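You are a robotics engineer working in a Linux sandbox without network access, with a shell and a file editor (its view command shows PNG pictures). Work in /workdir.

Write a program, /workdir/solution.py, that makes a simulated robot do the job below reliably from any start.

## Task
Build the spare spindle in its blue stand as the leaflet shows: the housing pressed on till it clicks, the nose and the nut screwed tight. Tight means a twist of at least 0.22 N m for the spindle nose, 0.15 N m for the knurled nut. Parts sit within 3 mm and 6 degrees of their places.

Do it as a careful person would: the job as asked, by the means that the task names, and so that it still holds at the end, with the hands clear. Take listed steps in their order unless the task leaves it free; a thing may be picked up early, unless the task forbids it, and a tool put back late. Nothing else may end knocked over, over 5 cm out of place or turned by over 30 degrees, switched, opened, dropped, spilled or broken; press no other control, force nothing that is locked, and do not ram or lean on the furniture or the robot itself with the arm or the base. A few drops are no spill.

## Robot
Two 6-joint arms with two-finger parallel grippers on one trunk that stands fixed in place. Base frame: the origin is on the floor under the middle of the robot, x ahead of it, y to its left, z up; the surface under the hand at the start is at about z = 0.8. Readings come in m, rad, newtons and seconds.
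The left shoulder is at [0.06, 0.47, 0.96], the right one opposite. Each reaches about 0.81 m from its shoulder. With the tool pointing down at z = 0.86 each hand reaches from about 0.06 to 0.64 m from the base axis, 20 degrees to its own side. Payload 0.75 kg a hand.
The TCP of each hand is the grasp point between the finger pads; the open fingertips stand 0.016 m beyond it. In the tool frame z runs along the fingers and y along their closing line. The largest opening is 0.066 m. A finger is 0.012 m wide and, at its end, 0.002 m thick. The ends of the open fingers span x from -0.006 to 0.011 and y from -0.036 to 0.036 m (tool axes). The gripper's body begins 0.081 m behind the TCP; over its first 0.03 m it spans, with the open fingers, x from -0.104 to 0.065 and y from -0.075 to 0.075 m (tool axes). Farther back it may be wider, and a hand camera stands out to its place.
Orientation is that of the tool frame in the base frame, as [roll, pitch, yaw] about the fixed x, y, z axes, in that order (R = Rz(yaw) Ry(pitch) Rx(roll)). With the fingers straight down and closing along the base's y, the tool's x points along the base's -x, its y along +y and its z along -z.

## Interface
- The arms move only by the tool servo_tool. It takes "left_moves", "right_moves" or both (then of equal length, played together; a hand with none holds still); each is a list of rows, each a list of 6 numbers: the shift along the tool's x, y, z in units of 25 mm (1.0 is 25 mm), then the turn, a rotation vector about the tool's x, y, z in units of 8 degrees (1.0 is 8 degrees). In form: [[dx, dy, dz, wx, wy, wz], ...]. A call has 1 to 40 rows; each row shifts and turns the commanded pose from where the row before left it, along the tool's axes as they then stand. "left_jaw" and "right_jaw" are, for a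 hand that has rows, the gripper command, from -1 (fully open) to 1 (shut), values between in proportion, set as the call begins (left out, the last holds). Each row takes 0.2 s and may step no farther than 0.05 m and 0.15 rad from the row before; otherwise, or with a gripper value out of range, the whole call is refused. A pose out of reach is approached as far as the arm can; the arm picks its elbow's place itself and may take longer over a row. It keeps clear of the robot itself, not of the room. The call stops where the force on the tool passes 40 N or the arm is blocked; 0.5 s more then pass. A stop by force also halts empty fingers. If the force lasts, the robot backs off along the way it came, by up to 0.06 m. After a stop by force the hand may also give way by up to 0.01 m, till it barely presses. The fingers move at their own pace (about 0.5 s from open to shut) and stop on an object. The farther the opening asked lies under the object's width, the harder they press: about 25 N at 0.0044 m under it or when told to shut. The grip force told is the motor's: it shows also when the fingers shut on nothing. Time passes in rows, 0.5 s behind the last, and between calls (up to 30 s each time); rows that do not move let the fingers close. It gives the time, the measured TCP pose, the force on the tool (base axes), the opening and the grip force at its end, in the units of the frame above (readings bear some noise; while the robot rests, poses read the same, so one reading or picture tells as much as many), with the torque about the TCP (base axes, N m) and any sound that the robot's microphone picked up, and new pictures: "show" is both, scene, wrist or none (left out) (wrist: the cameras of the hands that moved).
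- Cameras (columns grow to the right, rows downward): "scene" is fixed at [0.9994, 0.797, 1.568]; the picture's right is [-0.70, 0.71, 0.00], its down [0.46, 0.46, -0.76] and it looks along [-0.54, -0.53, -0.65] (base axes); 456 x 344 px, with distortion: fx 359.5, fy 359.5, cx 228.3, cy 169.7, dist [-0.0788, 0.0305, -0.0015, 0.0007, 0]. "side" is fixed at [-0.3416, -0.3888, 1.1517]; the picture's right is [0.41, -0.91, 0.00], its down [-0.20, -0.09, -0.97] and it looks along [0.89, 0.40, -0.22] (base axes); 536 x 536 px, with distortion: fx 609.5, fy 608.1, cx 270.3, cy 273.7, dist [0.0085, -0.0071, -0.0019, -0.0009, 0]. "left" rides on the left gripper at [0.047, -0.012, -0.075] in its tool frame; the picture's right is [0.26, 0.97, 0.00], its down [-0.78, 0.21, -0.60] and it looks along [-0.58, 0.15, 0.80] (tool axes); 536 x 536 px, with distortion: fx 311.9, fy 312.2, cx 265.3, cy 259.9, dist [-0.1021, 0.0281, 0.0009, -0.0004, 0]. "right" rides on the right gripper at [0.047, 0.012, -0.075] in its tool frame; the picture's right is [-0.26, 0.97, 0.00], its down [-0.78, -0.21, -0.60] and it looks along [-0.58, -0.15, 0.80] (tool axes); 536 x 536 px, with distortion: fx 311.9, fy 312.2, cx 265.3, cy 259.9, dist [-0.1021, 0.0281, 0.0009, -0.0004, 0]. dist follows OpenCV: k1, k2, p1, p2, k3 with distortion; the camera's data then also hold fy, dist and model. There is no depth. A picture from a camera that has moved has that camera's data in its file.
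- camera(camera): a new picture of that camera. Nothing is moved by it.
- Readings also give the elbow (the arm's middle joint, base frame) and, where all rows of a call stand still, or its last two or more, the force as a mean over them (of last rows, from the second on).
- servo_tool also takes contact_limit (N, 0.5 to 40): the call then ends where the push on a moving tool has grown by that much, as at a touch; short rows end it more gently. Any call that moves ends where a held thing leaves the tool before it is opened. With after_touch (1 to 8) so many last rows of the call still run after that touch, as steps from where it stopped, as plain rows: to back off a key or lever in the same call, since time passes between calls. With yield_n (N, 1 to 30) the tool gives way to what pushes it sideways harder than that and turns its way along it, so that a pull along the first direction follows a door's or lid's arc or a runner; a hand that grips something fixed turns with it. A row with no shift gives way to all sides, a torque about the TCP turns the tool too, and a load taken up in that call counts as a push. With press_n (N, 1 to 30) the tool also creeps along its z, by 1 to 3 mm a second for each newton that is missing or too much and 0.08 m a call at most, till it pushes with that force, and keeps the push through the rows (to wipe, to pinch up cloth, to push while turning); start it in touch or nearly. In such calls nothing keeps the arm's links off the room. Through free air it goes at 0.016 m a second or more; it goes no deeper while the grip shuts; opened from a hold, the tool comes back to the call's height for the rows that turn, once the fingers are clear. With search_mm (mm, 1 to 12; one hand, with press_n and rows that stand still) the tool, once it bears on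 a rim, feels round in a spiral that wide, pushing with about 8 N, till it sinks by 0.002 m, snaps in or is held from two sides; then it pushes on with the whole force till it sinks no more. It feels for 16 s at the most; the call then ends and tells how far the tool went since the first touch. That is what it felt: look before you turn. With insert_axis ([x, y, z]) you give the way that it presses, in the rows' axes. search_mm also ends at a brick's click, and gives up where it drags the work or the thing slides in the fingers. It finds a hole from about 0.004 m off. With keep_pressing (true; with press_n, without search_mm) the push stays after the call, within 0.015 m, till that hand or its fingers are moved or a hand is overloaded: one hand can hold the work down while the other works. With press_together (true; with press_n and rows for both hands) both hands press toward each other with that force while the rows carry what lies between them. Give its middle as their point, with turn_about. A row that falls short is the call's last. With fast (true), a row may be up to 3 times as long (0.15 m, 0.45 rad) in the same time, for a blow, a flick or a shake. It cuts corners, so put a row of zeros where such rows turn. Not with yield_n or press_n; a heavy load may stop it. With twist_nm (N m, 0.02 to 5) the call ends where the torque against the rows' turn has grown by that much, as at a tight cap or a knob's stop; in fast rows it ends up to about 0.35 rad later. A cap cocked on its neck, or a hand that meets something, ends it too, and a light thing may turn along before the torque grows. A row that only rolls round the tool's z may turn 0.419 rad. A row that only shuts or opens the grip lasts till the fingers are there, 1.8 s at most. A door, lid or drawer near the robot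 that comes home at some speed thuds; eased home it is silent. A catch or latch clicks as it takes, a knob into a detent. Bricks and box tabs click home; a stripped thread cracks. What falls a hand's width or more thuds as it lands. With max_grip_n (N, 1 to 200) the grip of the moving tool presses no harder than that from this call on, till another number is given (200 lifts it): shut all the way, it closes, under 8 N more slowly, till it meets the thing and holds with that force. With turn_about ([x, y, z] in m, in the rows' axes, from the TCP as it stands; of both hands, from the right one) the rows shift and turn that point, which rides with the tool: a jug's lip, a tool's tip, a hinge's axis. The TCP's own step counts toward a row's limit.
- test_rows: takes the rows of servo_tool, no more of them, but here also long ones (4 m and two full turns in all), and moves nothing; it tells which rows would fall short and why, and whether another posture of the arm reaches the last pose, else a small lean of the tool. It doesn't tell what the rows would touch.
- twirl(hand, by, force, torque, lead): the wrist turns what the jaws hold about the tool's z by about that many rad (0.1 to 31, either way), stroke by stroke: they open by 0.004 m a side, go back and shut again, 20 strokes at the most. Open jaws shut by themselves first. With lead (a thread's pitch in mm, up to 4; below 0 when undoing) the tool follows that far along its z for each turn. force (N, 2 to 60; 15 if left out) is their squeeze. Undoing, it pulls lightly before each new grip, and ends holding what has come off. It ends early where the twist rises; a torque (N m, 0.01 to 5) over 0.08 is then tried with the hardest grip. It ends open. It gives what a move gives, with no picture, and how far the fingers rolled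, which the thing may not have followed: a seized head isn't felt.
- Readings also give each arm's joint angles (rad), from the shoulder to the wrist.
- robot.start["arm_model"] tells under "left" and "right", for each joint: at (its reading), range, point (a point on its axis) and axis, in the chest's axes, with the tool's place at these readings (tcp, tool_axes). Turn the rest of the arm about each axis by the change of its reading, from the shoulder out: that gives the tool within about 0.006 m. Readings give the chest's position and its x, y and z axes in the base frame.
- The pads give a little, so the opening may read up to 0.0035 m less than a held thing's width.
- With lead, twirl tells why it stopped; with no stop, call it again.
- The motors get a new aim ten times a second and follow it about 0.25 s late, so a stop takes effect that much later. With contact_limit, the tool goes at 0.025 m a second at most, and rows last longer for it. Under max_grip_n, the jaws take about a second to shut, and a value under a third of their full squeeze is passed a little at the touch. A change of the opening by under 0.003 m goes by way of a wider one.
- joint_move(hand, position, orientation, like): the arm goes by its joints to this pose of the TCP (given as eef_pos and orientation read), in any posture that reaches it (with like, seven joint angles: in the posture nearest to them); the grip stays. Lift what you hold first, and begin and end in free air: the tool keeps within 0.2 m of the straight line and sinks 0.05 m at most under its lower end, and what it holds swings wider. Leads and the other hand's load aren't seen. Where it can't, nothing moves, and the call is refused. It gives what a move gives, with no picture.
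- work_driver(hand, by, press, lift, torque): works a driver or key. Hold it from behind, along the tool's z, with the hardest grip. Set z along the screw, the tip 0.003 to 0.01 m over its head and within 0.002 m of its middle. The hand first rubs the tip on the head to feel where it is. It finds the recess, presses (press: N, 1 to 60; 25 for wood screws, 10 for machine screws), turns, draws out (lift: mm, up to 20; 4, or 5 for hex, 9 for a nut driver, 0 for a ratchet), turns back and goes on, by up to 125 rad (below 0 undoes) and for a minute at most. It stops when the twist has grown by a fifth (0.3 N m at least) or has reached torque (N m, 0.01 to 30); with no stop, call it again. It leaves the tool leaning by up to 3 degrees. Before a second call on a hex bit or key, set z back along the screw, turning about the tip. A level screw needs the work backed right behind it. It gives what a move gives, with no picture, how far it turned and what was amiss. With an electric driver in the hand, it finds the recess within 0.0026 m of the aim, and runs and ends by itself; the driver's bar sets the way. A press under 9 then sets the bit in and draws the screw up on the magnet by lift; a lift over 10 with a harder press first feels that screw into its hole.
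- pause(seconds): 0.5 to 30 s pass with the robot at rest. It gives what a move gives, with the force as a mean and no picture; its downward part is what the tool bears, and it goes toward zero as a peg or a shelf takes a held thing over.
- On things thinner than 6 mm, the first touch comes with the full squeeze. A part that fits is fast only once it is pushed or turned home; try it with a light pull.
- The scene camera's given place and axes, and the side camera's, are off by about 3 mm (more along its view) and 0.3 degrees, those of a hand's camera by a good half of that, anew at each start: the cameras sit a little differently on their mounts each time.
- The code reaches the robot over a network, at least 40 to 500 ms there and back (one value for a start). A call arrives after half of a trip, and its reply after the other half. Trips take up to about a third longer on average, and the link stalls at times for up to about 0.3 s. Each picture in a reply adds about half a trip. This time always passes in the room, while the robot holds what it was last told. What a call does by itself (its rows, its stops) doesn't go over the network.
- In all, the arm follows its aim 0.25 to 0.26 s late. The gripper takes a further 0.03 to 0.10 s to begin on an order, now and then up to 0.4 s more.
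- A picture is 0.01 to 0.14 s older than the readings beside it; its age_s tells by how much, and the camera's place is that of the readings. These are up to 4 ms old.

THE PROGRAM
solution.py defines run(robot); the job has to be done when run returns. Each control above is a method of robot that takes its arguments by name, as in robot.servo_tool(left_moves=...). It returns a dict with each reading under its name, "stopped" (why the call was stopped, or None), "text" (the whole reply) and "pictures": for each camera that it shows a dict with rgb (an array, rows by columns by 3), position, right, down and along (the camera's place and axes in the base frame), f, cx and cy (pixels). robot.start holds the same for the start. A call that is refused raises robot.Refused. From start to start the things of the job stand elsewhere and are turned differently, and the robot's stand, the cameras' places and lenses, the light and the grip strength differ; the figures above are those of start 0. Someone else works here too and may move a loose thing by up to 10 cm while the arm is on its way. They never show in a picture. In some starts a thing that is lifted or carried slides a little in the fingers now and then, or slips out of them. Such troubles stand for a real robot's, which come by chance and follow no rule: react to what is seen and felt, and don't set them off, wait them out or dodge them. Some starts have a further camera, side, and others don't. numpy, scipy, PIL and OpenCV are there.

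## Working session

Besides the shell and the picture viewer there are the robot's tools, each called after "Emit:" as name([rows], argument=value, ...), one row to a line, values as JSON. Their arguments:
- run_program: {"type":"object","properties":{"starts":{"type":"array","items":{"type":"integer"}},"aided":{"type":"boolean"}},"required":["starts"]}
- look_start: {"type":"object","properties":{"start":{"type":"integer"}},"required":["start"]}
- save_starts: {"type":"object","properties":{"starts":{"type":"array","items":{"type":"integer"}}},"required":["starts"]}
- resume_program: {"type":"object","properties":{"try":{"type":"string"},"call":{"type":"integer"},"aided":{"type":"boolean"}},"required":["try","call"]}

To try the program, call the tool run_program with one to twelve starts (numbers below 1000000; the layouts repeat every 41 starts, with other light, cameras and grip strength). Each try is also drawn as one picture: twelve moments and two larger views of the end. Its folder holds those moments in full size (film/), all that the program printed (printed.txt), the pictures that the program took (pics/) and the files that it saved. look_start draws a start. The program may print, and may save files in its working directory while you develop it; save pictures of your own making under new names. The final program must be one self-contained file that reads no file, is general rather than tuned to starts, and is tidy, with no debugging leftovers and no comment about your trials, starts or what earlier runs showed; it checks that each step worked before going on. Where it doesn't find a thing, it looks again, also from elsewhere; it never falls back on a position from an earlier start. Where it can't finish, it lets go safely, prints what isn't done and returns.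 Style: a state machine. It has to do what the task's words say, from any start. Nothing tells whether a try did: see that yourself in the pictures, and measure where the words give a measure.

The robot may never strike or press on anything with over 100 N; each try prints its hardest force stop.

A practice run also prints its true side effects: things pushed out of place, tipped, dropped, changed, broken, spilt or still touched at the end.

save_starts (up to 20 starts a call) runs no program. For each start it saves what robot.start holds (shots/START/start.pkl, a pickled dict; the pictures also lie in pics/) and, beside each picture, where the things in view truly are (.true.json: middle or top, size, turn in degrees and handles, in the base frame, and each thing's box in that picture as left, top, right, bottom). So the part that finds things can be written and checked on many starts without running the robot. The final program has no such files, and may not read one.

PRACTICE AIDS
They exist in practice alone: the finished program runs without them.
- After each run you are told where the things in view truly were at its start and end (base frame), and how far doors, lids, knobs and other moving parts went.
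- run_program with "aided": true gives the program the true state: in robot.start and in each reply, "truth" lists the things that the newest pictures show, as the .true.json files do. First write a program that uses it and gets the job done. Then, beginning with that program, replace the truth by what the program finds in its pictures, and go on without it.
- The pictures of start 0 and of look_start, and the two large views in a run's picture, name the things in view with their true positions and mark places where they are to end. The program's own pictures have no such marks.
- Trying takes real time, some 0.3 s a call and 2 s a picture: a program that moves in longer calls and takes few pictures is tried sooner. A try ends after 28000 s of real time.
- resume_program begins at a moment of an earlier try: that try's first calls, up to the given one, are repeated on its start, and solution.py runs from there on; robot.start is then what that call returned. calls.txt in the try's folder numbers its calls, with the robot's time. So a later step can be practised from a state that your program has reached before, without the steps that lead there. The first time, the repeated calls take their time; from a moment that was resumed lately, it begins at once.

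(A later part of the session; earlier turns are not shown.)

```bash
cd /workdir; cat src/40_vision.py src/50_arm.py
```

```text
# ---------------------------------------------------------------- pictures

class View:
    """A picture, its lens, and the camera's pose with its covariance."""

    def __init__(self, picture, pose, doubt=None, mask=None):
        self.rgb, self.pose, self.expected, self.doubt = picture["rgb"], pose, pose, doubt
        self.focal = np.array([picture["f"], picture.get("fy", picture["f"])])
        self.centre = np.array([picture["cx"], picture["cy"]])
        self.distortion = np.array(picture.get("dist", np.zeros(5)), float)
        self.size = np.array(self.rgb.shape[1::-1])
        self.smooth = cv2.GaussianBlur(self.rgb.astype(np.float32), (0, 0), 0.7)
        self.mask = np.zeros(self.rgb.shape[:2], np.uint8) if mask is None else mask
        self.agreement = 0.0

    @property
    def eye(self):
        return self.pose[:3, 3]

    def pixels(self, local):
        flat = np.clip(local[..., :2] / np.maximum(local[..., 2:], 1e-3), -2, 2)
        x, y = flat[..., 0], flat[..., 1]
        k1, k2, p1, p2, k3 = self.distortion
        r = x * x + y * y
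        gain = 1 + r * (k1 + r * (k2 + r * k3))
        return np.stack([x * gain + 2 * p1 * x * y + p2 * (r + 2 * x * x),
                         y * gain + p1 * (r + 2 * y * y) + 2 * p2 * x * y], -1) * self.focal + self.centre

    def project(self, points):
        return self.pixels((points - self.eye) @ self.pose[:3, :3])

    def rays(self, pixels):
        lens = np.array([[self.focal[0], 0, self.centre[0]], [0, self.focal[1], self.centre[1]], [0, 0, 1]])
        flat = cv2.undistortPointsIter(np.array(pixels, float).reshape(-1, 1, 2), lens, self.distortion, None, None,
                                       (cv2.TERM_CRITERIA_COUNT, 12, 0)).reshape(-1, 2)
        return unit(np.column_stack([flat, np.ones(len(flat))])) @ self.pose[:3, :3].T

    def on_level(self, pixels, z):
        rays = self.rays(pixels)
        return self.eye + rays * ((z - self.eye[2]) / np.minimum(rays[:, 2:], -1e-3))

    def shows(self, points):
        """Which points fall inside the picture and beside the hand's own fingers."""
        pixels = self.project(points)
        ok = ((points - self.eye) @ self.pose[:3, 2] > 0.02) & (pixels > 3).all(-1) & (pixels < self.size - 4).all(-1)
        ok[ok] = self.mask[pixels[ok, 1].astype(int), pixels[ok, 0].astype(int)] == 0
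        return ok

    def colours(self, pixels):
        pixels = pixels.astype(np.float32)
        return cv2.remap(self.smooth, pixels[..., 0], pixels[..., 1], cv2.INTER_LINEAR, borderMode=cv2.BORDER_REPLICATE)

    def outline(self, thing, hiders=(), spacing=3.0):
        """The visible edges of a thing, in its own frame: points, tangents, labels."""
        eye = apply(inverse(thing.pose), self.eye)
        step = spacing * np.linalg.norm(eye - thing.shape.middle) / self.focal[0]
        points, tangents, normals, labels = thing.shape.edges(eye, step)
        lifted = points + normals * 0.15 * MM
        placed = apply(thing.pose, lifted)
        ok = self.shows(placed)
        ok[ok] = ~thing.shape.hides(lifted[ok], eye)
        for hider in hiders:
            if hider is not thing and ok.any():
                ok[ok] = ~hider.hides(placed[ok], self.eye)
        return points[ok], tangents[ok], labels[ok]

    def across(self, points, tangents):
        """Pixels of edge points, the edges' normals there, and how far a point's shift moves it along that normal."""
        pixels = self.project(points)
        slopes = (self.project(points[:, None] + np.eye(3) * 1e-5) - pixels[:, None]) / 1e-5
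        along = unit(np.einsum("nij,ni->nj", slopes, tangents))
        normals = np.stack([along[:, 1], -along[:, 0]], 1)
        return pixels, normals, np.einsum("nij,nj->ni", slopes, normals)

    def steps(self, pixels, normals, reach):
        """Offsets and strengths (0 to 1) of the steps in colour along each normal."""
        k = np.arange(-reach - 1, reach + 2)
        line = pixels[:, None] + k[:, None] * normals[:, None]
        aside = 1.2 * np.stack([-normals[:, 1], normals[:, 0]], 1)[:, None]
        colour = (self.colours(line) + self.colours(line + aside) + self.colours(line - aside)) / 3
        slope = np.linalg.norm(colour[:, 2:] - colour[:, :-2], axis=2) / 2
        a, b, c = slope[:, :-2], slope[:, 1:-1], slope[:, 2:]
        offsets = k[2:-2] + np.clip(0.5 * (a - c) / np.minimum(a - 2 * b + c, -1e-6), -0.5, 0.5)
        contrast = (b / (colour[:, 2:-2].mean(2) + 25)) ** 2
        return offsets, np.where((b > a) & (b >= c), contrast / (contrast + 0.06 ** 2), 0)

    def edge_maps(self, blur):
        """Blurred edge strength for each of twelve directions."""
        gx, gy = (cv2.Sobel(self.smooth, cv2.CV_32F, *d) / 8 for d in ((1, 0), (0, 1)))
        xx, yy, xy = (gx * gx).sum(2), (gy * gy).sum(2), (gx * gy).sum(2)
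        contrast = (xx + yy) / (self.smooth.mean(2) + 25) ** 2
        strength = contrast / (contrast + 0.06 ** 2) * (self.mask == 0)
        direction = np.arctan2(2 * xy, xx - yy) / 2
        return np.array([cv2.GaussianBlur((strength * np.cos(direction - k * np.pi / 12) ** 8).astype(np.float32),
                                          (0, 0), blur) for k in range(12)])

    def edge_score(self, maps, pixels, normals):
        direction = np.round(np.arctan2(normals[..., 1], normals[..., 0]) * 12 / np.pi).astype(int) % 12
        whole = np.round(pixels).astype(int)
        inside = np.clip(whole, 0, self.size - 1)
        return maps[direction, inside[..., 1], inside[..., 0]] * (whole == inside).all(-1)


def nearest_steps(offsets, strengths, expected, width):
    """Where the picture's edge lies near each expected offset, and how surely there is one."""
    weight = strengths * np.exp(-0.5 * ((offsets - expected[:, None]) / width) ** 2)
    total = weight.sum(1)
    return (weight * offsets).sum(1) / (total + 1e-9), total / (total + 0.15)


def fit(views, things, hiders, widths=(3, 2, 1.3, 0.9, 0.7)):
    """Moves the cameras and things that are in doubt until the things' edges lie on those in the pictures.

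    `hiders` lists for each view what may stand in the way. Returns for each view and thing how many edge points
    were in sight and what share of them was found.
    """
    free = [item for item in list(views) + list(things) if item.doubt is not None]
    slot = {item: np.arange(6 * k, 6 * k + 6) for k, item in enumerate(free)}
    first = {item: item.expected if item in views else item.pose for item in free}
    prior = np.zeros((6 * len(free),) * 2)
    for item in free:
        prior[np.ix_(slot[item], slot[item])] = np.linalg.inv(item.doubt)
    support, outlines, matrix = {}, {}, prior
    for stage, width in enumerate(widths):
        if stage % 2 == 0:
            outlines = {(view, thing): view.outline(thing, hidden, 3.0 if width < 1.5 else 4.5)
                        for view, hidden in zip(views, hiders) for thing in things}
        terms = []
        for (view, thing), (points, tangents, _) in outlines.items():
            support[view, thing] = (len(points), 0.0)
            if len(points):
                points = apply(thing.pose, points)
                pixels, normals, pull = view.across(points, tangents @ thing.pose[:3, :3].T)
                jacobian = np.zeros((len(points), len(prior)))
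                for item, sign in ((view, -1), (thing, 1)):
                    if item in slot:
                        jacobian[:, slot[item]] = sign * np.hstack([pull, cross(points - item.pose[:3, 3], pull)])
                terms.append((view, thing, jacobian, *view.steps(pixels, normals, int(2.5 * width + 2))))
        so_far = np.concatenate([twist_between(first[item], item.pose) for item in free] + [[]])
        change = np.zeros(len(prior))
        for _ in range(5):
            matrix, vector = prior.copy(), -prior @ so_far
            for view, thing, jacobian, offsets, strengths in terms:
                offset, sure = nearest_steps(offsets, strengths, jacobian @ change, width)
                weighted = jacobian.T * sure / (2 * width) ** 2
                matrix += weighted @ jacobian
                vector += weighted @ offset
                support[view, thing] = (len(sure), sure.mean())
            change = np.linalg.solve(matrix, vector)
        for item in free:
            item.pose = moved(item.pose, change[slot[item]])
    doubt = np.linalg.inv(matrix)
    for item in free:
        item.doubt = doubt[np.ix_(slot[item], slot[item])]
    return support


def turn_onto_edges(view, things, pivot, span, step):
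    """Turns the camera about a pivot, within a span, to where the things' edges match best."""
    outlines = [(thing, *view.outline(thing, things, 7.0)[:2]) for thing in things]
    points = np.vstack([apply(thing.pose, p) for thing, p, _ in outlines])
    if len(points) == 0:
        return
    normals = view.across(points, np.vstack([t @ thing.pose[:3, :3].T for thing, _, t in outlines]))[1]
    maps = view.edge_maps(0.45 * step * view.focal[0])
    turns = Rotation.from_rotvec(list(itertools.product(np.arange(-span, span + 1e-6, step), repeat=3))).as_matrix()
    scores = np.concatenate([view.edge_score(maps, view.project((points - pivot) @ batch + pivot), normals).sum(1)
                             for batch in np.array_split(turns, 1 + len(turns) // 200)])
    view.pose = turned_about(view.pose, pivot, turns[scores.argmax()])
# ---------------------------------------------------------------- arms

UPPER_ARM, FOREARM, HAND, BEND = 0.30594, 0.3, 0.1997, 0.1974
LOWEST = np.array([-3.0, -1.75, 0.1, -2.9, 0.2, -2.9])
HIGHEST = np.array([3.0, 1.17, 3.0, 2.9, 2.1, 2.9])
SLACK = np.array([2.5, 8.0, 7.0, 2.0, 4.0, 1.5]) * 1e-3    # half of each joint's dead band, rad
SAG = np.array([0.0, -8.0, -7.5, 0.0, -2.0, 0.0]) * 1e-3   # command less reading in the middle of that band
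WELL_BENT = 0.66                                            # straighter than this, the elbow follows short moves badly
STIFFNESS = np.array([43.0, 265.0, 227.0, 10.4, 37.0, 10.4])  # N m per rad
OWN_MOMENTS = np.array([0.605, 0.35, 0.08])                 # on the shoulder, of each link when level, kg m
FULL_OPENING = 0.066
PINCH = np.array([4.0, 0, 15.0]) * MM                       # where the fingertips bear on a part

# One finger, in the tool frame less half the opening: its tip and its root, and the edges that its camera sees well.
FINGER = [[(x, y, 15.9) for x in (-1.6, 8.4) for y in (0, 1.6)] + [(x, y, -37) for x in (-20, 19) for y in (5, 24.5)],
          [(x, y, z) for y in (5.5, 27) for x, z in
           ((19, -37), (26, -44), (28, -51), (25, -58), (19, -81), (-21, -81), (-25.5, -52), (-20, -37))]]
FINGER_EDGES = np.array([[(-3.02, 0.22, 11.45), (-23.67, 5.90, -46.53)], [(-0.96, -0.17, 15.64), (7.31, 0.08, 16.36)],
                         [(0.81, 2.00, -5.16), (-15.66, 6.43, -52.02)], [(2.49, 1.92, -4.32), (9.50, 5.25, -39.49)],
                         [(9.28, 2.34, 11.82), (14.92, 14.76, -16.41)]]) * MM
FINGER_HULLS = [(side, Hull(np.array(corners) * (1, side, 1))) for corners in FINGER for side in (-1, 1)]
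PALM_HULLS = [box((-104, -20), (-24, 24), (-130, -81)), box((-34, 30), (-75, 75), (-112, -81)),
              box((25, 65), (-35, 35), (-112, -70)), box((-45, 45), (-45, 45), (-235, -112))]


def hand_hulls(tool, opening):
    return ([Thing("finger", hull, shifted(tool, tool[:3, 1] * side * opening / 2)) for side, hull in FINGER_HULLS]
            + [Thing("palm", hull, tool) for hull in PALM_HULLS])


def outreach(q):
    """The sines of the angles at which the upper arm, the forearm and the hand stand from the vertical."""
    return np.sin([q[1] + BEND, q[1] + q[2], q[1] + q[2] + q[4] * np.cos(q[3])])


class FingerEdges:
    """The edges of both open fingers, as a shape."""
    middle = np.zeros(3)

    def __init__(self, opening):
        t = np.linspace(0, 1, 25)[:, None, None]
        start, end = FINGER_EDGES[:, 0], FINGER_EDGES[:, 1]
        points = (start + t * (end - start)).reshape(-1, 3) + (0, opening / 2, 0)
        tangents = np.tile(unit(end - start), (len(t), 1))
        self.points, self.tangents = (np.vstack([v, v * (1, -1, 1)]) for v in (points, tangents))

    def edges(self, eye, step):
        return self.points, self.tangents, 0 * self.points, np.zeros(len(self.points), int)

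    def hides(self, points, eye):
        return np.zeros(len(points), bool)


class Arm:
    """One arm: its readings, its command, and a Kalman filter on how the true pose differs from the read one.

    The filter's states are offsets of the six joints, sag of three of them, a shift and a tilt of the shoulder, an
    offset of the tool, and a rest that holds only near the present posture.
    """
    REST = np.repeat([0.7 * MM, 0.15 * DEG], 3)
    PRIOR = np.concatenate([np.array([1.5, 1, 1, 3, 3, 3]) * DEG, np.full(3, 1 * DEG), np.array([20, 20, 10]) * MM,
                            np.full(2, 0.3 * DEG), np.repeat([1 * MM, 0.2 * DEG], 3), REST])

    def __init__(self, side, reply):
        self.side, self.sign = side, 1 if side == "left" else -1
        self.shoulder = np.array([0.06, 0.47 * self.sign, 0.96])
        self.base = frame()
        self.forget()
        self.read(reply)
        self.edges = np.array([SAG - SLACK, SAG + SLACK])
        self.reset_aim()
        self.jaw = FULL_OPENING
        self.held = self.in_hand = None
        self.mount = None
        self.parked = np.array([-1.15 * self.sign, -0.8, 2.25, 0, 1.1, 0])

    def forget(self):
        self.errors, self.doubt = np.zeros(len(self.PRIOR)), np.diag(self.PRIOR ** 2)
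        self.seen_at, self.calibrated = None, False

    # kinematics as the motors tell it, in the robot's frame

    def links(self, q):
        """The tool's pose, and each joint's axis with a point on it."""
        waist = about_z(q[0])
        fore = waist @ about_y(q[1] + q[2])
        rolled = fore @ about_z(q[3])
        tool = rolled @ about_y(q[4]) @ about_z(q[5])
        elbow = self.shoulder + UPPER_ARM * (waist @ about_y(q[1] + BEND))[:, 2]
        wrist = elbow + FOREARM * fore[:, 2]
        axes = np.array([UP, waist[:, 1], waist[:, 1], fore[:, 2], rolled[:, 1], tool[:, 2]])
        return frame(tool, wrist + HAND * tool[:, 2]), axes, np.array([self.shoulder] * 2 + [elbow] + [wrist] * 3)

    def forward(self, q):
        return self.links(q)[0]

    def jacobian(self, q, point=np.zeros(3)):
        """Twist of a point of the tool for each joint's turn."""
        tool, axes, pivots = self.links(q)
        return np.hstack([cross(axes, apply(tool, point) - pivots), axes]).T

    def backward(self, tool):
        """Joints for a pose, with the elbow up and the wrist bent forward; None if it is out of reach."""
        x, y, z = wrist = tool[:3, 3] - HAND * tool[:3, 2] - self.shoulder
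        bend = (wrist @ wrist - UPPER_ARM ** 2 - FOREARM ** 2) / (2 * UPPER_ARM * FOREARM)
        if abs(bend) > 1:
            return None
        waist, elbow = np.arctan2(y, x), np.arccos(bend)
        lift = np.arctan2(np.hypot(x, y), z) - np.arctan2(FOREARM * np.sin(elbow), UPPER_ARM + FOREARM * bend)
        hand = (about_z(waist) @ about_y(lift + elbow)).T @ tool[:3, :3]
        return np.array([waist, lift - BEND, elbow + BEND, np.arctan2(hand[1, 2], hand[0, 2]),
                         np.arccos(np.clip(hand[2, 2], -1, 1)), np.arctan2(hand[2, 1], -hand[2, 0])])

    def nearest(self, tool, q, damping=0.003):
        """Joints for a pose, found by small steps from q."""
        for _ in range(6):
            jacobian, miss = self.jacobian(q), twist_between(self.forward(q), tool)
            q = q + np.linalg.solve(jacobian.T @ jacobian + damping ** 2 * np.eye(6), jacobian.T @ miss)
        return q

    def read(self, reply):
        def value(name):
            return np.array(reply[f"{self.side}_{name}"], float)
        joints = value("joint angles")[[0, 1, 3, 4, 5, 6]] * np.array([-self.sign, 1, 1, -self.sign, 1, -self.sign])
        pose = frame(Rotation.from_euler("xyz", value("orientation")).as_matrix(), value("eef_pos"))
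        self.q = self.nearest(pose, joints, 0.02)
        self.unexplained = inverse(self.forward(self.q)) @ pose
        self.opening = float(value("gripper_width"))
        self.force, self.torque = value("force"), value("torque")

    # the true pose, in the board's frame

    def tool_at(self, q, errors=None):
        e = self.errors if errors is None else errors
        upper, fore, hand = outreach(q)
        sag = np.array([0, e[6] * (0.55 * upper + 0.35 * fore + 0.1 * hand), e[7] * (0.78 * fore + 0.22 * hand),
                        0, e[8] * hand, 0])
        tool = turned_about(self.forward(q + e[:6] + sag), self.shoulder, rotation([e[12], e[13], 0]))
        return moved(self.base @ shifted(tool, e[9:12]) @ moved(frame(), e[14:20]), e[20:])

    @property
    def tool(self):
        return self.tool_at(self.q) @ self.unexplained

    def joints_for(self, tool, near=None):
        """The readings at which the tool truly has that pose; None if it is out of reach."""
        q = self.backward(inverse(self.base) @ tool) if near is None else near
        for _ in range(3 if near is None else 4):
            if q is None:
                return None
            wanted = self.forward(q) @ inverse(self.tool_at(q)) @ tool
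            q = self.backward(wanted) if near is None else self.nearest(wanted, q)
        return q

    def heading(self, point):
        """The bearing of a point from the shoulder."""
        x, y, _ = point - apply(self.base, self.shoulder)
        return np.arctan2(y, x)

    def distance(self, points):
        return np.linalg.norm((points - apply(self.base, self.shoulder))[..., :2], axis=-1)

    def toil(self, q, mass):
        """How hard it is to lead a mass finely there: far out, the elbow is coarse and the shoulder can barely lift."""
        if self.strain(q) == np.inf:
            return np.inf
        load = outreach(q) @ (OWN_MOMENTS + mass * np.array([UPPER_ARM, FOREARM, HAND]))
        return (max(1.05 - q[2], 0) / 0.2) ** 2 + (max(load - 0.94, 0) / 0.1) ** 2

    def strain(self, q):
        """How awkward a posture is; infinite if the arm cannot take it."""
        if q is None or (q < LOWEST).any() or (q > HIGHEST).any() or q[2] < 0.52:
            return np.inf
        return (min((q[3] / 0.9) ** 2, 1 + abs(q[3]) / 2) + (q[5] / 2.5) ** 2 + (max(0.85 - q[2], 0) / 0.3) ** 2
                + (max(0.42 - q[4], 0) / 0.12) ** 2)

    def spheres(self, q):
        """Spheres (x, y, z, radius) around the forearm, the upper arm and the hand."""
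        q = q + self.errors[:6]
        tool, _, pivots = self.links(q)
        forearm = pivots[2] + np.linspace(0, 1, 6)[:, None] * (pivots[3] - pivots[2])
        upper_arm = self.shoulder + np.outer([0.2, 0.25, 0.3], (about_z(q[0]) @ about_y(q[1]))[:, 2])
        hand = np.array([(0, 0, -150, 50), (0, 45, -100, 40), (0, -45, -100, 40), (35, 0, -95, 38), (-68, 0, -100, 42)]
                        + [(0, side * (self.opening / MM / 2 + y), z, r) for side in (-1, 1)
                           for y, z, r in ((15, -50, 30), (10, -18, 20), (3, 6, 12))]) * MM
        points = apply(self.base, np.vstack([forearm, upper_arm, apply(tool, hand[:, :3])]) + self.errors[9:12])
        return np.column_stack([points, np.concatenate([np.full(6, 0.045), np.full(3, 0.04), hand[:, 3]])])

    def cloud(self, q, opening):
        """Points (x, y, z, radius) of the forearm and the hand."""
        points = np.vstack([apply(hull.pose, hull.shape.wires) for hull in hand_hulls(self.tool_at(q), opening)])
        return np.vstack([self.spheres(q)[:6], np.column_stack([points, np.full(len(points), 4 * MM)])])

    def camera(self):
        """The camera's pose, and its change with each state of the filter."""
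        if self.seen_at is not None:
            keep = np.exp(-np.abs(self.q - self.seen_at).sum() / 1.0 - 0.02)
            scale = np.concatenate([np.ones(20), np.full(6, keep)])
            self.errors = self.errors * scale
            self.doubt = self.doubt * np.outer(scale, scale) + np.diag((1 - scale ** 2) * self.PRIOR ** 2)
        self.seen_at = self.q
        mount = self.unexplained @ self.mount
        pose = self.tool_at(self.q) @ mount
        slopes = [twist_between(pose, self.tool_at(self.q, self.errors + step) @ mount) / 1e-6
                  for step in np.eye(len(self.errors)) * 1e-6]
        return pose, np.array(slopes).T

    def view(self, picture):
        pose, slopes = self.camera()
        view = View(picture, pose, slopes @ self.doubt @ slopes.T)
        for hull in hand_hulls(self.tool, self.opening)[:4]:
            corners = hull.shape.corners
            t = np.linspace(0, 1, 7)[:, None, None, None]
            points = apply(hull.pose, (corners[:, None] * t + corners * (1 - t)).reshape(-1, 3))
            points = points[(points - view.eye) @ view.pose[:3, 2] > 8 * MM]
            cv2.fillConvexPoly(view.mask, cv2.convexHull(np.round(view.project(points)).astype(np.int32)), 1)
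        view.mask = cv2.dilate(view.mask, cv2.getStructuringElement(cv2.MORPH_ELLIPSE, (9, 9)))
        view.slopes = slopes
        return view

    def learn(self, view):
        """Takes a view's fitted camera pose into the filter."""
        slopes = view.slopes
        before = slopes @ self.doubt @ slopes.T
        gain = self.doubt @ slopes.T @ np.linalg.inv(before)
        self.doubt = self.doubt - gain @ (before - view.doubt) @ gain.T
        for _ in range(3):
            pose = self.tool_at(self.q) @ self.unexplained @ self.mount
            self.errors = self.errors + gain @ twist_between(pose, view.pose)

    def find_mount(self, picture, reply):
        """Finds how the camera sits on the hand from the edges of the open fingers."""
        read = frame(Rotation.from_euler("xyz", reply[f"{self.side}_orientation"]).as_matrix(),
                     reply[f"{self.side}_eef_pos"])
        told, fingers = inverse(read) @ camera_pose(picture), Thing("fingers", FingerEdges(self.opening), frame())
        view, trials = View(picture, told), []
        for shift in itertools.product((-2 * MM, 0, 2 * MM), (-2 * MM, 2 * MM), (-4 * MM, 0, 4 * MM)):
            view.pose, view.doubt = told @ frame(None, shift), spread(2 * MM, 0.2 * DEG)
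            trials.append((fit([view], [fingers], [[]], (6, 4, 3, 2, 1.3, 0.9, 0.7))[view, fingers][1], view.pose))
        self.mount = max(trials, key=lambda trial: trial[0])[1]

    # commands

    def band(self, q):
        """Command less reading of each joint while it turns back and forth. The shoulder's band grows with the reach."""
        reach = max(0, outreach(q) @ (0.55, 0.4, 0))
        return self.edges - np.outer([43e-3, 7e-3], [0, reach, 0, 0, 0, 0])

    def reset_aim(self):
        """At the start and after a stop the command lies in the middle of the dead bands."""
        self.edges = self.edges - self.edges.mean(0) + SAG
        self.aim = self.forward(self.q + self.band(self.q).mean(0))

    def lag(self):
        return self.nearest(self.aim, self.q, 0.02) - self.q

    def learn_band(self, motion):
        """A joint that has just moved freely stands at an edge of its dead band, which shows where that edge lies."""
        low, high = self.lag() - self.band(self.q)
        back, forth = (0.9 * np.clip(sense * motion / 3e-3 - 0.7, 0, 1) for sense in (-1, 1))
        low, high = np.where(low < 0, 0.7 + back / 4, back) * low, np.where(high > 0, 0.7 + forth / 4, forth) * high
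        width = np.clip(self.edges[1] - self.edges[0] + 0.3 * (high - low), 1.2 * SLACK, 3.5 * SLACK)
        edges = np.where(abs(low) > abs(high), self.edges[0] + low + np.outer([0, 1], width),
                         self.edges[1] + high - np.outer([1, 0], width))
        if np.abs(edges.mean(0) - SAG).max() < 0.05:
            self.edges = edges

    def rows(self, path, pace, push):
        """Rows along a path of joints. Each joint's command leads by its dead band, and by what makes the push.

        The pace is a share of the longest plain row. From 1 on each point of the path is one row; over 1 a fast one.
        """
        low, high = self.band(self.q)
        rows, last, within = [], self.q, np.clip((self.lag() - low) / (high - low), 0, 1)
        for goal in path:
            jacobian, (low, high) = self.jacobian(last), self.band(goal)
            within = np.clip(within + (goal - last) / 4e-3, 0, 1)
            lead = low + within * (high - low) + jacobian.T @ push / STIFFNESS
            travel = np.abs(jacobian * (goal - last))
            length = max(np.linalg.norm(travel[:3].sum(1)) / 0.05, np.linalg.norm(travel[3:].sum(1)) / 0.17)
            count = int(length / pace) if pace < 1 else 0
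            for share in np.linspace(0, 1, count + 2)[0 if count else 1:]:
                rows += self.rows_to(self.forward(last + share * (goal - last) + lead), pace=max(1, pace))
            last = goal
        return rows

    def rows_to(self, aim, step=0.047, pace=1):
        twist = twist_between(self.aim, aim)
        count = 1 + int(max(np.linalg.norm(twist[:3]) / step, np.linalg.norm(twist[3:]) / 0.148) / pace)
        rows = []
        for _ in range(count):
            local = twist.reshape(2, 3) @ self.aim[:3, :3] / count
            rows.append([float(v) for v in (local / [[0.025], [8 * DEG]]).ravel()])
            self.aim = moved(self.aim, twist / count)
        return rows

    def nudged(self, point, shift, turn):
        """The command that shifts a point of the tool so far, though some joints may stay within their dead bands."""
        low, high = self.band(self.q)
        lag, jacobian = np.clip(self.lag(), low, high), self.jacobian(self.q)
        joints = np.linalg.solve(jacobian.T @ jacobian + 1e-4 * np.eye(6), jacobian.T)
        here = apply(self.tool_at(self.q), point)
        lever = np.array([apply(self.tool_at(self.q + step), point) - here for step in np.eye(6) * 1e-6]).T / 1e-6
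        command = np.concatenate([shift, turn]).reshape(2, 3) @ self.base[:3, :3]
        for _ in range(200):
            lead = lag + joints @ command.ravel()
            command[0] += 0.4 * (shift - lever @ (lead - np.clip(lead, low, high))) @ self.base[:3, :3]
        return moved(self.aim, command.ravel())

    def slant(self, q, aside):
        """A steep way down, per unit of height, along which neither the shoulder nor the elbow has to turn back."""
        _, axes, pivots = self.links(q)
        shoulder, elbow = cross(axes[1], pivots[3] - pivots[1:3])
        way = 0.5 * shoulder / -shoulder[2] + 0.5 * elbow / -elbow[2] + UP
        return self.base[:3, :3] @ (way / max(1, np.linalg.norm(way) / 0.3) - UP + aside * axes[1])


def camera_pose(picture):
    axes = np.column_stack([picture["right"], picture["down"], picture["along"]])
    return frame(Rotation.from_matrix(axes).as_matrix(), picture["position"])
```

```bash
cd /workdir; cat src/60_cell.py src/65_finding.py
```

```text
# ---------------------------------------------------------------- the robot at the bench

AGREED = 0.33    # share of the known edges that a picture has to show for its camera's pose to count


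class Trouble(Exception):
    """A step did not work."""


class Cell:
    """Both arms and what is known of the things around them."""

    def __init__(self, robot):
        self.robot = robot
        self.arms = [Arm(side, robot.start) for side in ("left", "right")]
        self.fixtures = fixtures()
        self.parts = {name: Part(name) for name in PROFILES}
        self.furniture = furniture()
        self.dice = np.random.default_rng(0)
        self.latched, self.lost_at = False, None

    def other(self, arm):
        return self.arms[arm is self.arms[0]]

    def known_parts(self):
        return [part for part in self.parts.values() if part.pose is not None]

    def spindle(self):
        return [part for part in self.parts.values() if part.seated]

    def line_up(self):
        """Puts the seated parts on one axis, through the mean of the places at which the upper ones were seen."""
        middle = np.mean([part.place[:2] for part in self.spindle()[3:]], axis=0)
        for part in self.spindle():
            part.pose = frame(None, np.append(middle, part.level))

    # calls

    def take(self, reply):
        for sound in re.findall("snap|pop", str(reply.get("heard"))):
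            self.latched = sound == "snap"
        for arm in self.arms:
            arm.read(reply)
            if arm.held:
                arm.held.pose = arm.tool @ arm.in_hand
        return reply

    def servo(self, rows, **options):
        """Plays rows for one or both arms, with the jaws as last wished."""
        length = max(len(r) for r in rows.values())
        rows = {arm: r + [[0.0] * 6] * (length - len(r)) for arm, r in rows.items()}
        jaws = {f"{arm.side}_jaw": float(np.clip(1 - 2 * arm.jaw / FULL_OPENING, -1, 1)) for arm in rows}
        for first in range(0, length, 40):
            moves = {f"{arm.side}_moves": r[first:first + 40] for arm, r in rows.items()}
            reply = self.take(self.robot.servo_tool(**moves, **jaws, **options))
            if "out of reach" in reply["text"]:
                reply = {**reply, "stopped": "a pose was out of reach"}
            if reply["stopped"]:
                for arm in rows:
                    arm.reset_aim()
                break
        for arm in self.arms:
            if arm.held and arm.opening < arm.held.width - min(6 * MM, 0.6 * arm.held.width):
                part, arm.held = arm.held, None
                self.lost_at, part.pose = part.middle, None
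                raise Trouble(f"the {part.name} slipped out of the {arm.side} hand")
        return reply

    def follow(self, paths, pace=0.8, push=(0, 0, 0, 0, 0, 0), free=True, **options):
        """Moves arms along paths of joints. `push` is the force and torque that the tool should bring to bear."""
        rows = {arm: arm.rows(path, pace, (np.reshape(push, (2, 3)) @ arm.base[:3, :3]).ravel())
                for arm, path in paths.items()}
        before = {arm: ([arm.q] + list(path))[-2] for arm, path in paths.items()}
        reply = self.servo(rows, **options, **({"fast": True} if pace > 1 else {}))
        if free and not reply["stopped"]:
            for arm, path in paths.items():
                arm.learn_band(np.median([before[arm], path[-1], arm.q], axis=0) - before[arm])
        return reply

    def line(self, arm, goal, step=10 * MM):
        """Joints along the straight line from the tool's pose to the goal."""
        start = arm.tool
        twist = twist_between(start, goal)
        count = 1 + int(max(np.linalg.norm(twist[:3]) / step, np.linalg.norm(twist[3:]) / 0.2))
        path = [arm.q]
        for share in np.arange(1, count + 1) / count:
            path.append(arm.joints_for(moved(start, twist * share) @ inverse(arm.unexplained), path[-1]))
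        return path[1:]

    def slide(self, arm, goal, **options):
        return self.follow({arm: self.line(arm, goal)}, **options)

    def nudge(self, arm, point, to, turn=(0, 0, 0), free=True, **options):
        """Moves a point of the tool to a place nearby."""
        before, aim = arm.q, arm.nudged(point, to - apply(arm.tool, point), turn)
        reply = self.servo({arm: arm.rows_to(aim, 5 * MM)}, **options)
        if free and not reply["stopped"]:
            arm.learn_band(arm.q - before)
        return reply

    def press(self, arm, force, **options):
        """Makes the fingertips push down with that force, beyond the joints' friction."""
        (low, high), lead = arm.band(arm.q), -force * arm.jacobian(arm.q, PINCH)[2] / STIFFNESS
        lead += (low + high + np.clip(lead / 2e-3, -1, 1) * (high - low)) / 2
        return self.servo({arm: arm.rows_to(arm.forward(arm.q + lead))}, **options)

    def relax(self, arm, **options):
        """Sets the command to the middle of the dead bands, where the arm neither presses nor creeps."""
        return self.press(arm, 0, **options)

    def come_down(self, arm, tool):
        """Travels to a pose by way of a point above it, so that the joints arrive turning as they do on the way down."""
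        goal, cloud = arm.joints_for(tool), self.cloud(arm)
        if goal is None:
            raise Trouble(f"the {arm.side} arm cannot reach so far")
        points = [goal - share * np.array([0, 0.06, 0.03, 0, -0.09, 0]) for share in (1, 0.7, 0.4)]
        self.travel(arm, max(points, key=lambda q: min(self.clearance(arm, q, cloud), 3 * MM)))
        self.drive(arm, [goal], pace=0.3)

    def set_jaw(self, arm, opening, rows=3, **options):
        arm.jaw = opening
        return self.servo({arm: [[0.0] * 6] * rows}, **options)

    # looking

    def pictures(self, *arms):
        return self.servo({arm: [[0.0] * 6] for arm in arms}, show="wrist")["pictures"]

    def views(self, *arms):
        pictures = self.pictures(*arms)
        return {arm: arm.view(pictures[arm.side]) for arm in arms}

    def hiders(self, arm):
        other = self.other(arm)
        return [BOARD] + self.fixtures[3:] + self.known_parts() + hand_hulls(other.tool, other.opening)

    def measure(self, views, things=(), widths=(3, 2, 1.3, 0.9, 0.7)):
        """Fits the cameras to the fixtures, and those of the things that are in doubt to the pictures."""
        support = fit(list(views.values()), self.fixtures + list(things), [self.hiders(arm) for arm in views], widths)
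        for arm, view in views.items():
            counts, shares = np.array([value for (seen, _), value in support.items() if seen is view]).T
            view.agreement = counts @ shares / (counts.sum() + 10)
            if view.agreement > AGREED:
                arm.learn(view)
        for arm in self.arms:
            if arm.held in things:
                arm.in_hand = inverse(arm.tool) @ arm.held.pose
        note("measure", views, things, support)
        return support

    def calibrate(self, views, things=()):
        for arm, view in views.items():
            unsure = np.sqrt(np.diag(view.doubt)[3:].max())
            if unsure > 0.4 * DEG:
                span = min(9 * DEG, 3 * unsure)
                turn_onto_edges(view, self.fixtures + list(things), arm.tool[:3, 3], span, span / 8)
        return self.measure(views, things, (7, 5, 4, 3, 2, 1.3, 0.9, 0.7))

    # keeping clear

    def cloud(self, arm, leaving_out=(), other_at=None):
        """Points (x, y, z, radius) of all that the arm has to keep clear of, with the other arm as it is or at a posture."""
        other = self.other(arm)
        things = [t for t in self.fixtures[3:] + self.known_parts() if t is not arm.held and t not in leaving_out]
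        points = np.vstack([apply(thing.pose, thing.shape.cloud) for thing in things])
        return np.vstack([np.column_stack([points, np.zeros(len(points))]),
                          other.cloud(other.q if other_at is None else other_at, other.opening)])

    def clearance(self, arm, q, cloud, opening=None, carrying=True):
        """How far the hand, the forearm and what is held keep from the cloud, the board and the table."""
        tool = arm.tool_at(q)
        near = cloud[np.linalg.norm(cloud[:, :3] - apply(tool, UP * -0.08), axis=1) - cloud[:, 3] < 0.2]
        gaps = [0.05]
        for hull in hand_hulls(tool, opening or max(arm.opening, arm.jaw)):
            margin = 0 if hull.name == "finger" else 3 * MM
            gaps.append(height_over_bench(apply(hull.pose, hull.shape.corners)) - margin)
            if len(near):
                gaps.append((hull.shape.distance(apply(inverse(hull.pose), near[:, :3])) - near[:, 3]).min() - margin)
        if carrying and arm.held:
            shape, pose = arm.held.shape, tool @ arm.in_hand
            gaps.append(height_over_bench(apply(pose, shape.cloud)))
            if len(near):
                local = apply(inverse(pose), near[:, :3]) - shape.middle
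                gap = np.maximum(np.hypot(local[:, 0], local[:, 1]) - shape.radius, abs(local[:, 2]) - shape.middle[2])
                gaps.append((gap - near[:, 3]).min())
        high = cloud[cloud[:, 2] + cloud[:, 3] > 0.05]
        spheres = arm.spheres(q)
        forearm = spheres[:6]
        gaps += [(hull.distance(spheres[:, :3]) - spheres[:, 3]).min() for hull in self.furniture]
        gaps.append((np.linalg.norm(high[:, None, :3] - forearm[:, :3], axis=2) - high[:, 3:] - forearm[:, 3]).min())
        return min(gaps)

    def route(self, arm, goal, margin, rounds):
        """The shortest clear path of joints to the goal, through a growing net of postures; None if there is none."""
        cloud, ends = self.cloud(arm), np.array([arm.q, goal])
        gaps, heights = np.array([(self.clearance(arm, q, cloud), arm.tool_at(q)[2, 3]) for q in ends]).T
        lengths = np.array([0.55, 0.55, 0.45, 0.15, 0.2, 0.08])

        def clear(q):
            away = np.linalg.norm((q - ends) * lengths, axis=1)
            return (arm.tool_at(q)[2, 3] > min(0.11, *(heights - 5 * MM + 0.2 * away))
                    and self.clearance(arm, q, cloud) > min(margin, *(gaps - MM + margin * away / 0.1)))

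        def passable(a, b):
            count = int(np.abs(b - a) @ lengths / 0.02) + 1
            return all(clear(a + (b - a) * k / count) for k in sorted(range(1, count), key=lambda k: -(k & -k)))

        nodes, verdicts = [*ends, arm.parked], {}
        fresh = [end + by * np.array([0, -1, 0.15, 0, 0.85 * np.cos(end[3]), 0]) for end in ends for by in (0.12, 0.3, 0.6)]
        fresh += [np.array([waist, -0.5, 1.6, *end[3:]]) for end in ends if abs(end[3]) > 1 for waist in (end[0], arm.parked[0])]
        fresh += [arm.nearest(pose, end, 0.05) for end in ends for by in (0.04, 0.1)
                  for pose in (backed_off(arm.forward(end), by), shifted(arm.forward(end), UP * by))]
        for _ in range(rounds):
            nodes += [q for q in np.clip(fresh, LOWEST, HIGHEST) if clear(q)]
            while True:
                costs = cdist(nodes * lengths, nodes * lengths) + 0.05
                for pair, verdict in verdicts.items():
                    costs[pair] = costs[pair] * verdict
                (distances, before), way = dijkstra(costs, indices=0, return_predecessors=True), [1]
                while way[0] > 0:
                    way.insert(0, before[way[0]])
                if way[0] < 0:
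                    break
                for a, b in zip(way, way[1:]):
                    if (a, b) not in verdicts:
                        verdicts[a, b] = verdicts[b, a] = passable(nodes[a], nodes[b])
                    if not verdicts[a, b]:
                        break
                else:
                    return [nodes[k] for k in way[1:]]
            shut_in = np.array(nodes)[min(np.isfinite(distances), np.isinf(distances), key=sum)]
            fresh = [self.dice.choice(shut_in) + self.dice.normal(0, step / lengths) for step in (0.015, 0.03, 0.06) * 7]
        return None

    def way_to(self, arm, goal):
        return self.route(arm, goal, 18 * MM, 3) or self.route(arm, goal, 11 * MM, 5) or self.route(arm, goal, 5 * MM, 12)

    def drive(self, arm, path, pace=0.8):
        reply = self.follow({arm: [q for corner in path[:-1] for q in (corner, corner)] + path[-1:]}, pace)
        if reply["stopped"]:
            raise Trouble(f"the {arm.side} arm was stopped: {reply['stopped']}")

    def travel(self, arm, goal):
        path = None if goal is None else self.way_to(arm, goal)
        if not path:
            raise Trouble(f"the {arm.side} arm has no clear way")
        self.drive(arm, path)

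    def park(self, arm):
        if np.abs(arm.q - arm.parked).max() > 0.1:
            self.travel(arm, arm.parked)

    def fold(self):
        """Parks both arms before anything is known: each hand is drawn in to its shoulder before the waist turns."""
        tucked = [-1.0, 2.55, 0, 1.15, 0]
        reply = self.follow({arm: [np.array([waist, *tucked]) for waist in np.repeat([arm.q[0], arm.parked[0]], 2)]
                             + [arm.parked] for arm in self.arms})
        if reply["stopped"]:
            raise Trouble(f"the arms were stopped: {reply['stopped']}")


def height_over_bench(points):
    outside = np.maximum(abs(points[:, 0] - 5 * MM) - 130 * MM, abs(points[:, 1]) - 280 * MM)
    return np.minimum(np.maximum(points[:, 2], outside), points[:, 2] - TABLE).min()


def leaning(point, heading, lean, pose=None):
    """The tool with its fingertips on a point of a pose's frame, leaning from that frame's axis, the camera low."""
    turn = about_z(heading) @ about_y(np.pi - lean)
    tool = frame(turn, point - turn @ PINCH)
    return tool if pose is None else pose @ tool
# ---------------------------------------------------------------- finding the board

def blueness(colours):
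    red, blue = colours[..., 0], colours[..., 2]
    return np.clip((blue - red) / (blue + red + 40), -0.05, 0.35)


def board_pattern(x, y, stand_x, stand_y):
    """How blue the bench should look where a line of sight meets the mat's level and the stand's top."""
    on_stand = np.minimum(np.maximum(abs(x), abs(y)), np.maximum(abs(stand_x), abs(stand_y))) < 0.055
    return ((abs(x - 0.005) < 0.127) & (abs(y) < 0.277)) + 1.5 * on_stand


def find_board(views):
    """The board's origin in the frame of the views, to a few centimetres."""
    step = 0.01
    x, y = np.meshgrid(np.arange(0.05, 0.95, step), np.arange(-0.75, 0.75, step), indexing="ij")
    points = np.stack([x, y, np.full_like(x, MAT_LEVEL)], -1)
    x, y = np.meshgrid(np.arange(-18, 19) * step, np.arange(-33, 34) * step, indexing="ij")
    pattern, score = board_pattern(x, y, x, y), 0
    for view in views:
        seen = view.shows(points).astype(float)
        blue = seen * blueness(view.colours(view.project(points)))
        n, p, pp, b, pb = (cv2.filter2D(image, -1, pattern ** power, borderType=cv2.BORDER_CONSTANT)
                           for image, power in ((seen, 0), (seen, 1), (seen, 2), (blue, 0), (blue, 1)))
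        score = score + (pb - p * b / (n + 1)) / np.sqrt(pp - p * p / (n + 1) + 20)
    return points[np.unravel_index(score.argmax(), score.shape)]


def evolve(score, doubt, dice, rounds, count):
    """Draws twists, and narrows the draw round by round to those that score best. Gives its last mean and covariance."""
    mean = np.zeros(6)
    for _ in range(rounds):
        twists = dice.multivariate_normal(mean, doubt, count)
        best = twists[np.argsort(score(twists))[-count // 8:]] - mean
        mean, doubt = mean + best.mean(0), 0.75 * best.T @ best / len(best) + 0.25 * doubt
    return mean, doubt


def match_board(view, dice):
    """Moves a camera that is much in doubt to where the board's outlines fall best on the steps in blue that it sees."""
    blue, free, doubt = blueness(view.smooth), (view.mask == 0).astype(np.float32), 2 * view.doubt
    for blur in (40, 10):
        around = cv2.blur(blue * free, (3 * blur,) * 2) / (cv2.blur(free, (3 * blur,) * 2) + 1e-6)
        contrast = (np.clip(cv2.blur(blue, (4, 4)) - around, -0.05, 0.05) * free).ravel().astype(float)
        drawn = dice.choice(contrast.size, 3000, p=contrast ** 2 / (contrast @ contrast))
        rays = view.rays(np.column_stack(np.unravel_index(drawn, blue.shape)[::-1])).astype(np.float32)

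        def score(twists):
            x, y, z = Rotation.from_rotvec(twists[:, 3:]).as_matrix().astype(np.float32).transpose(1, 0, 2) @ rays.T
            eye_x, eye_y, eye_z = (view.eye + twists[:, :3]).astype(np.float32).T[..., None]
            reaches = [(level - eye_z) / np.minimum(z, -1e-3) for level in (0, STAND_TOP)]
            pattern = board_pattern(*(at + reach * way for reach in reaches for at, way in ((eye_x, x), (eye_y, y))))
            return pattern @ (np.sign(contrast[drawn]) - np.sign(contrast[drawn]).mean())

        view.pose, doubt = moved(view.pose, evolve(score, doubt, dice, 14, 200)[0]), spread(8 * MM, 1.5 * DEG)
```

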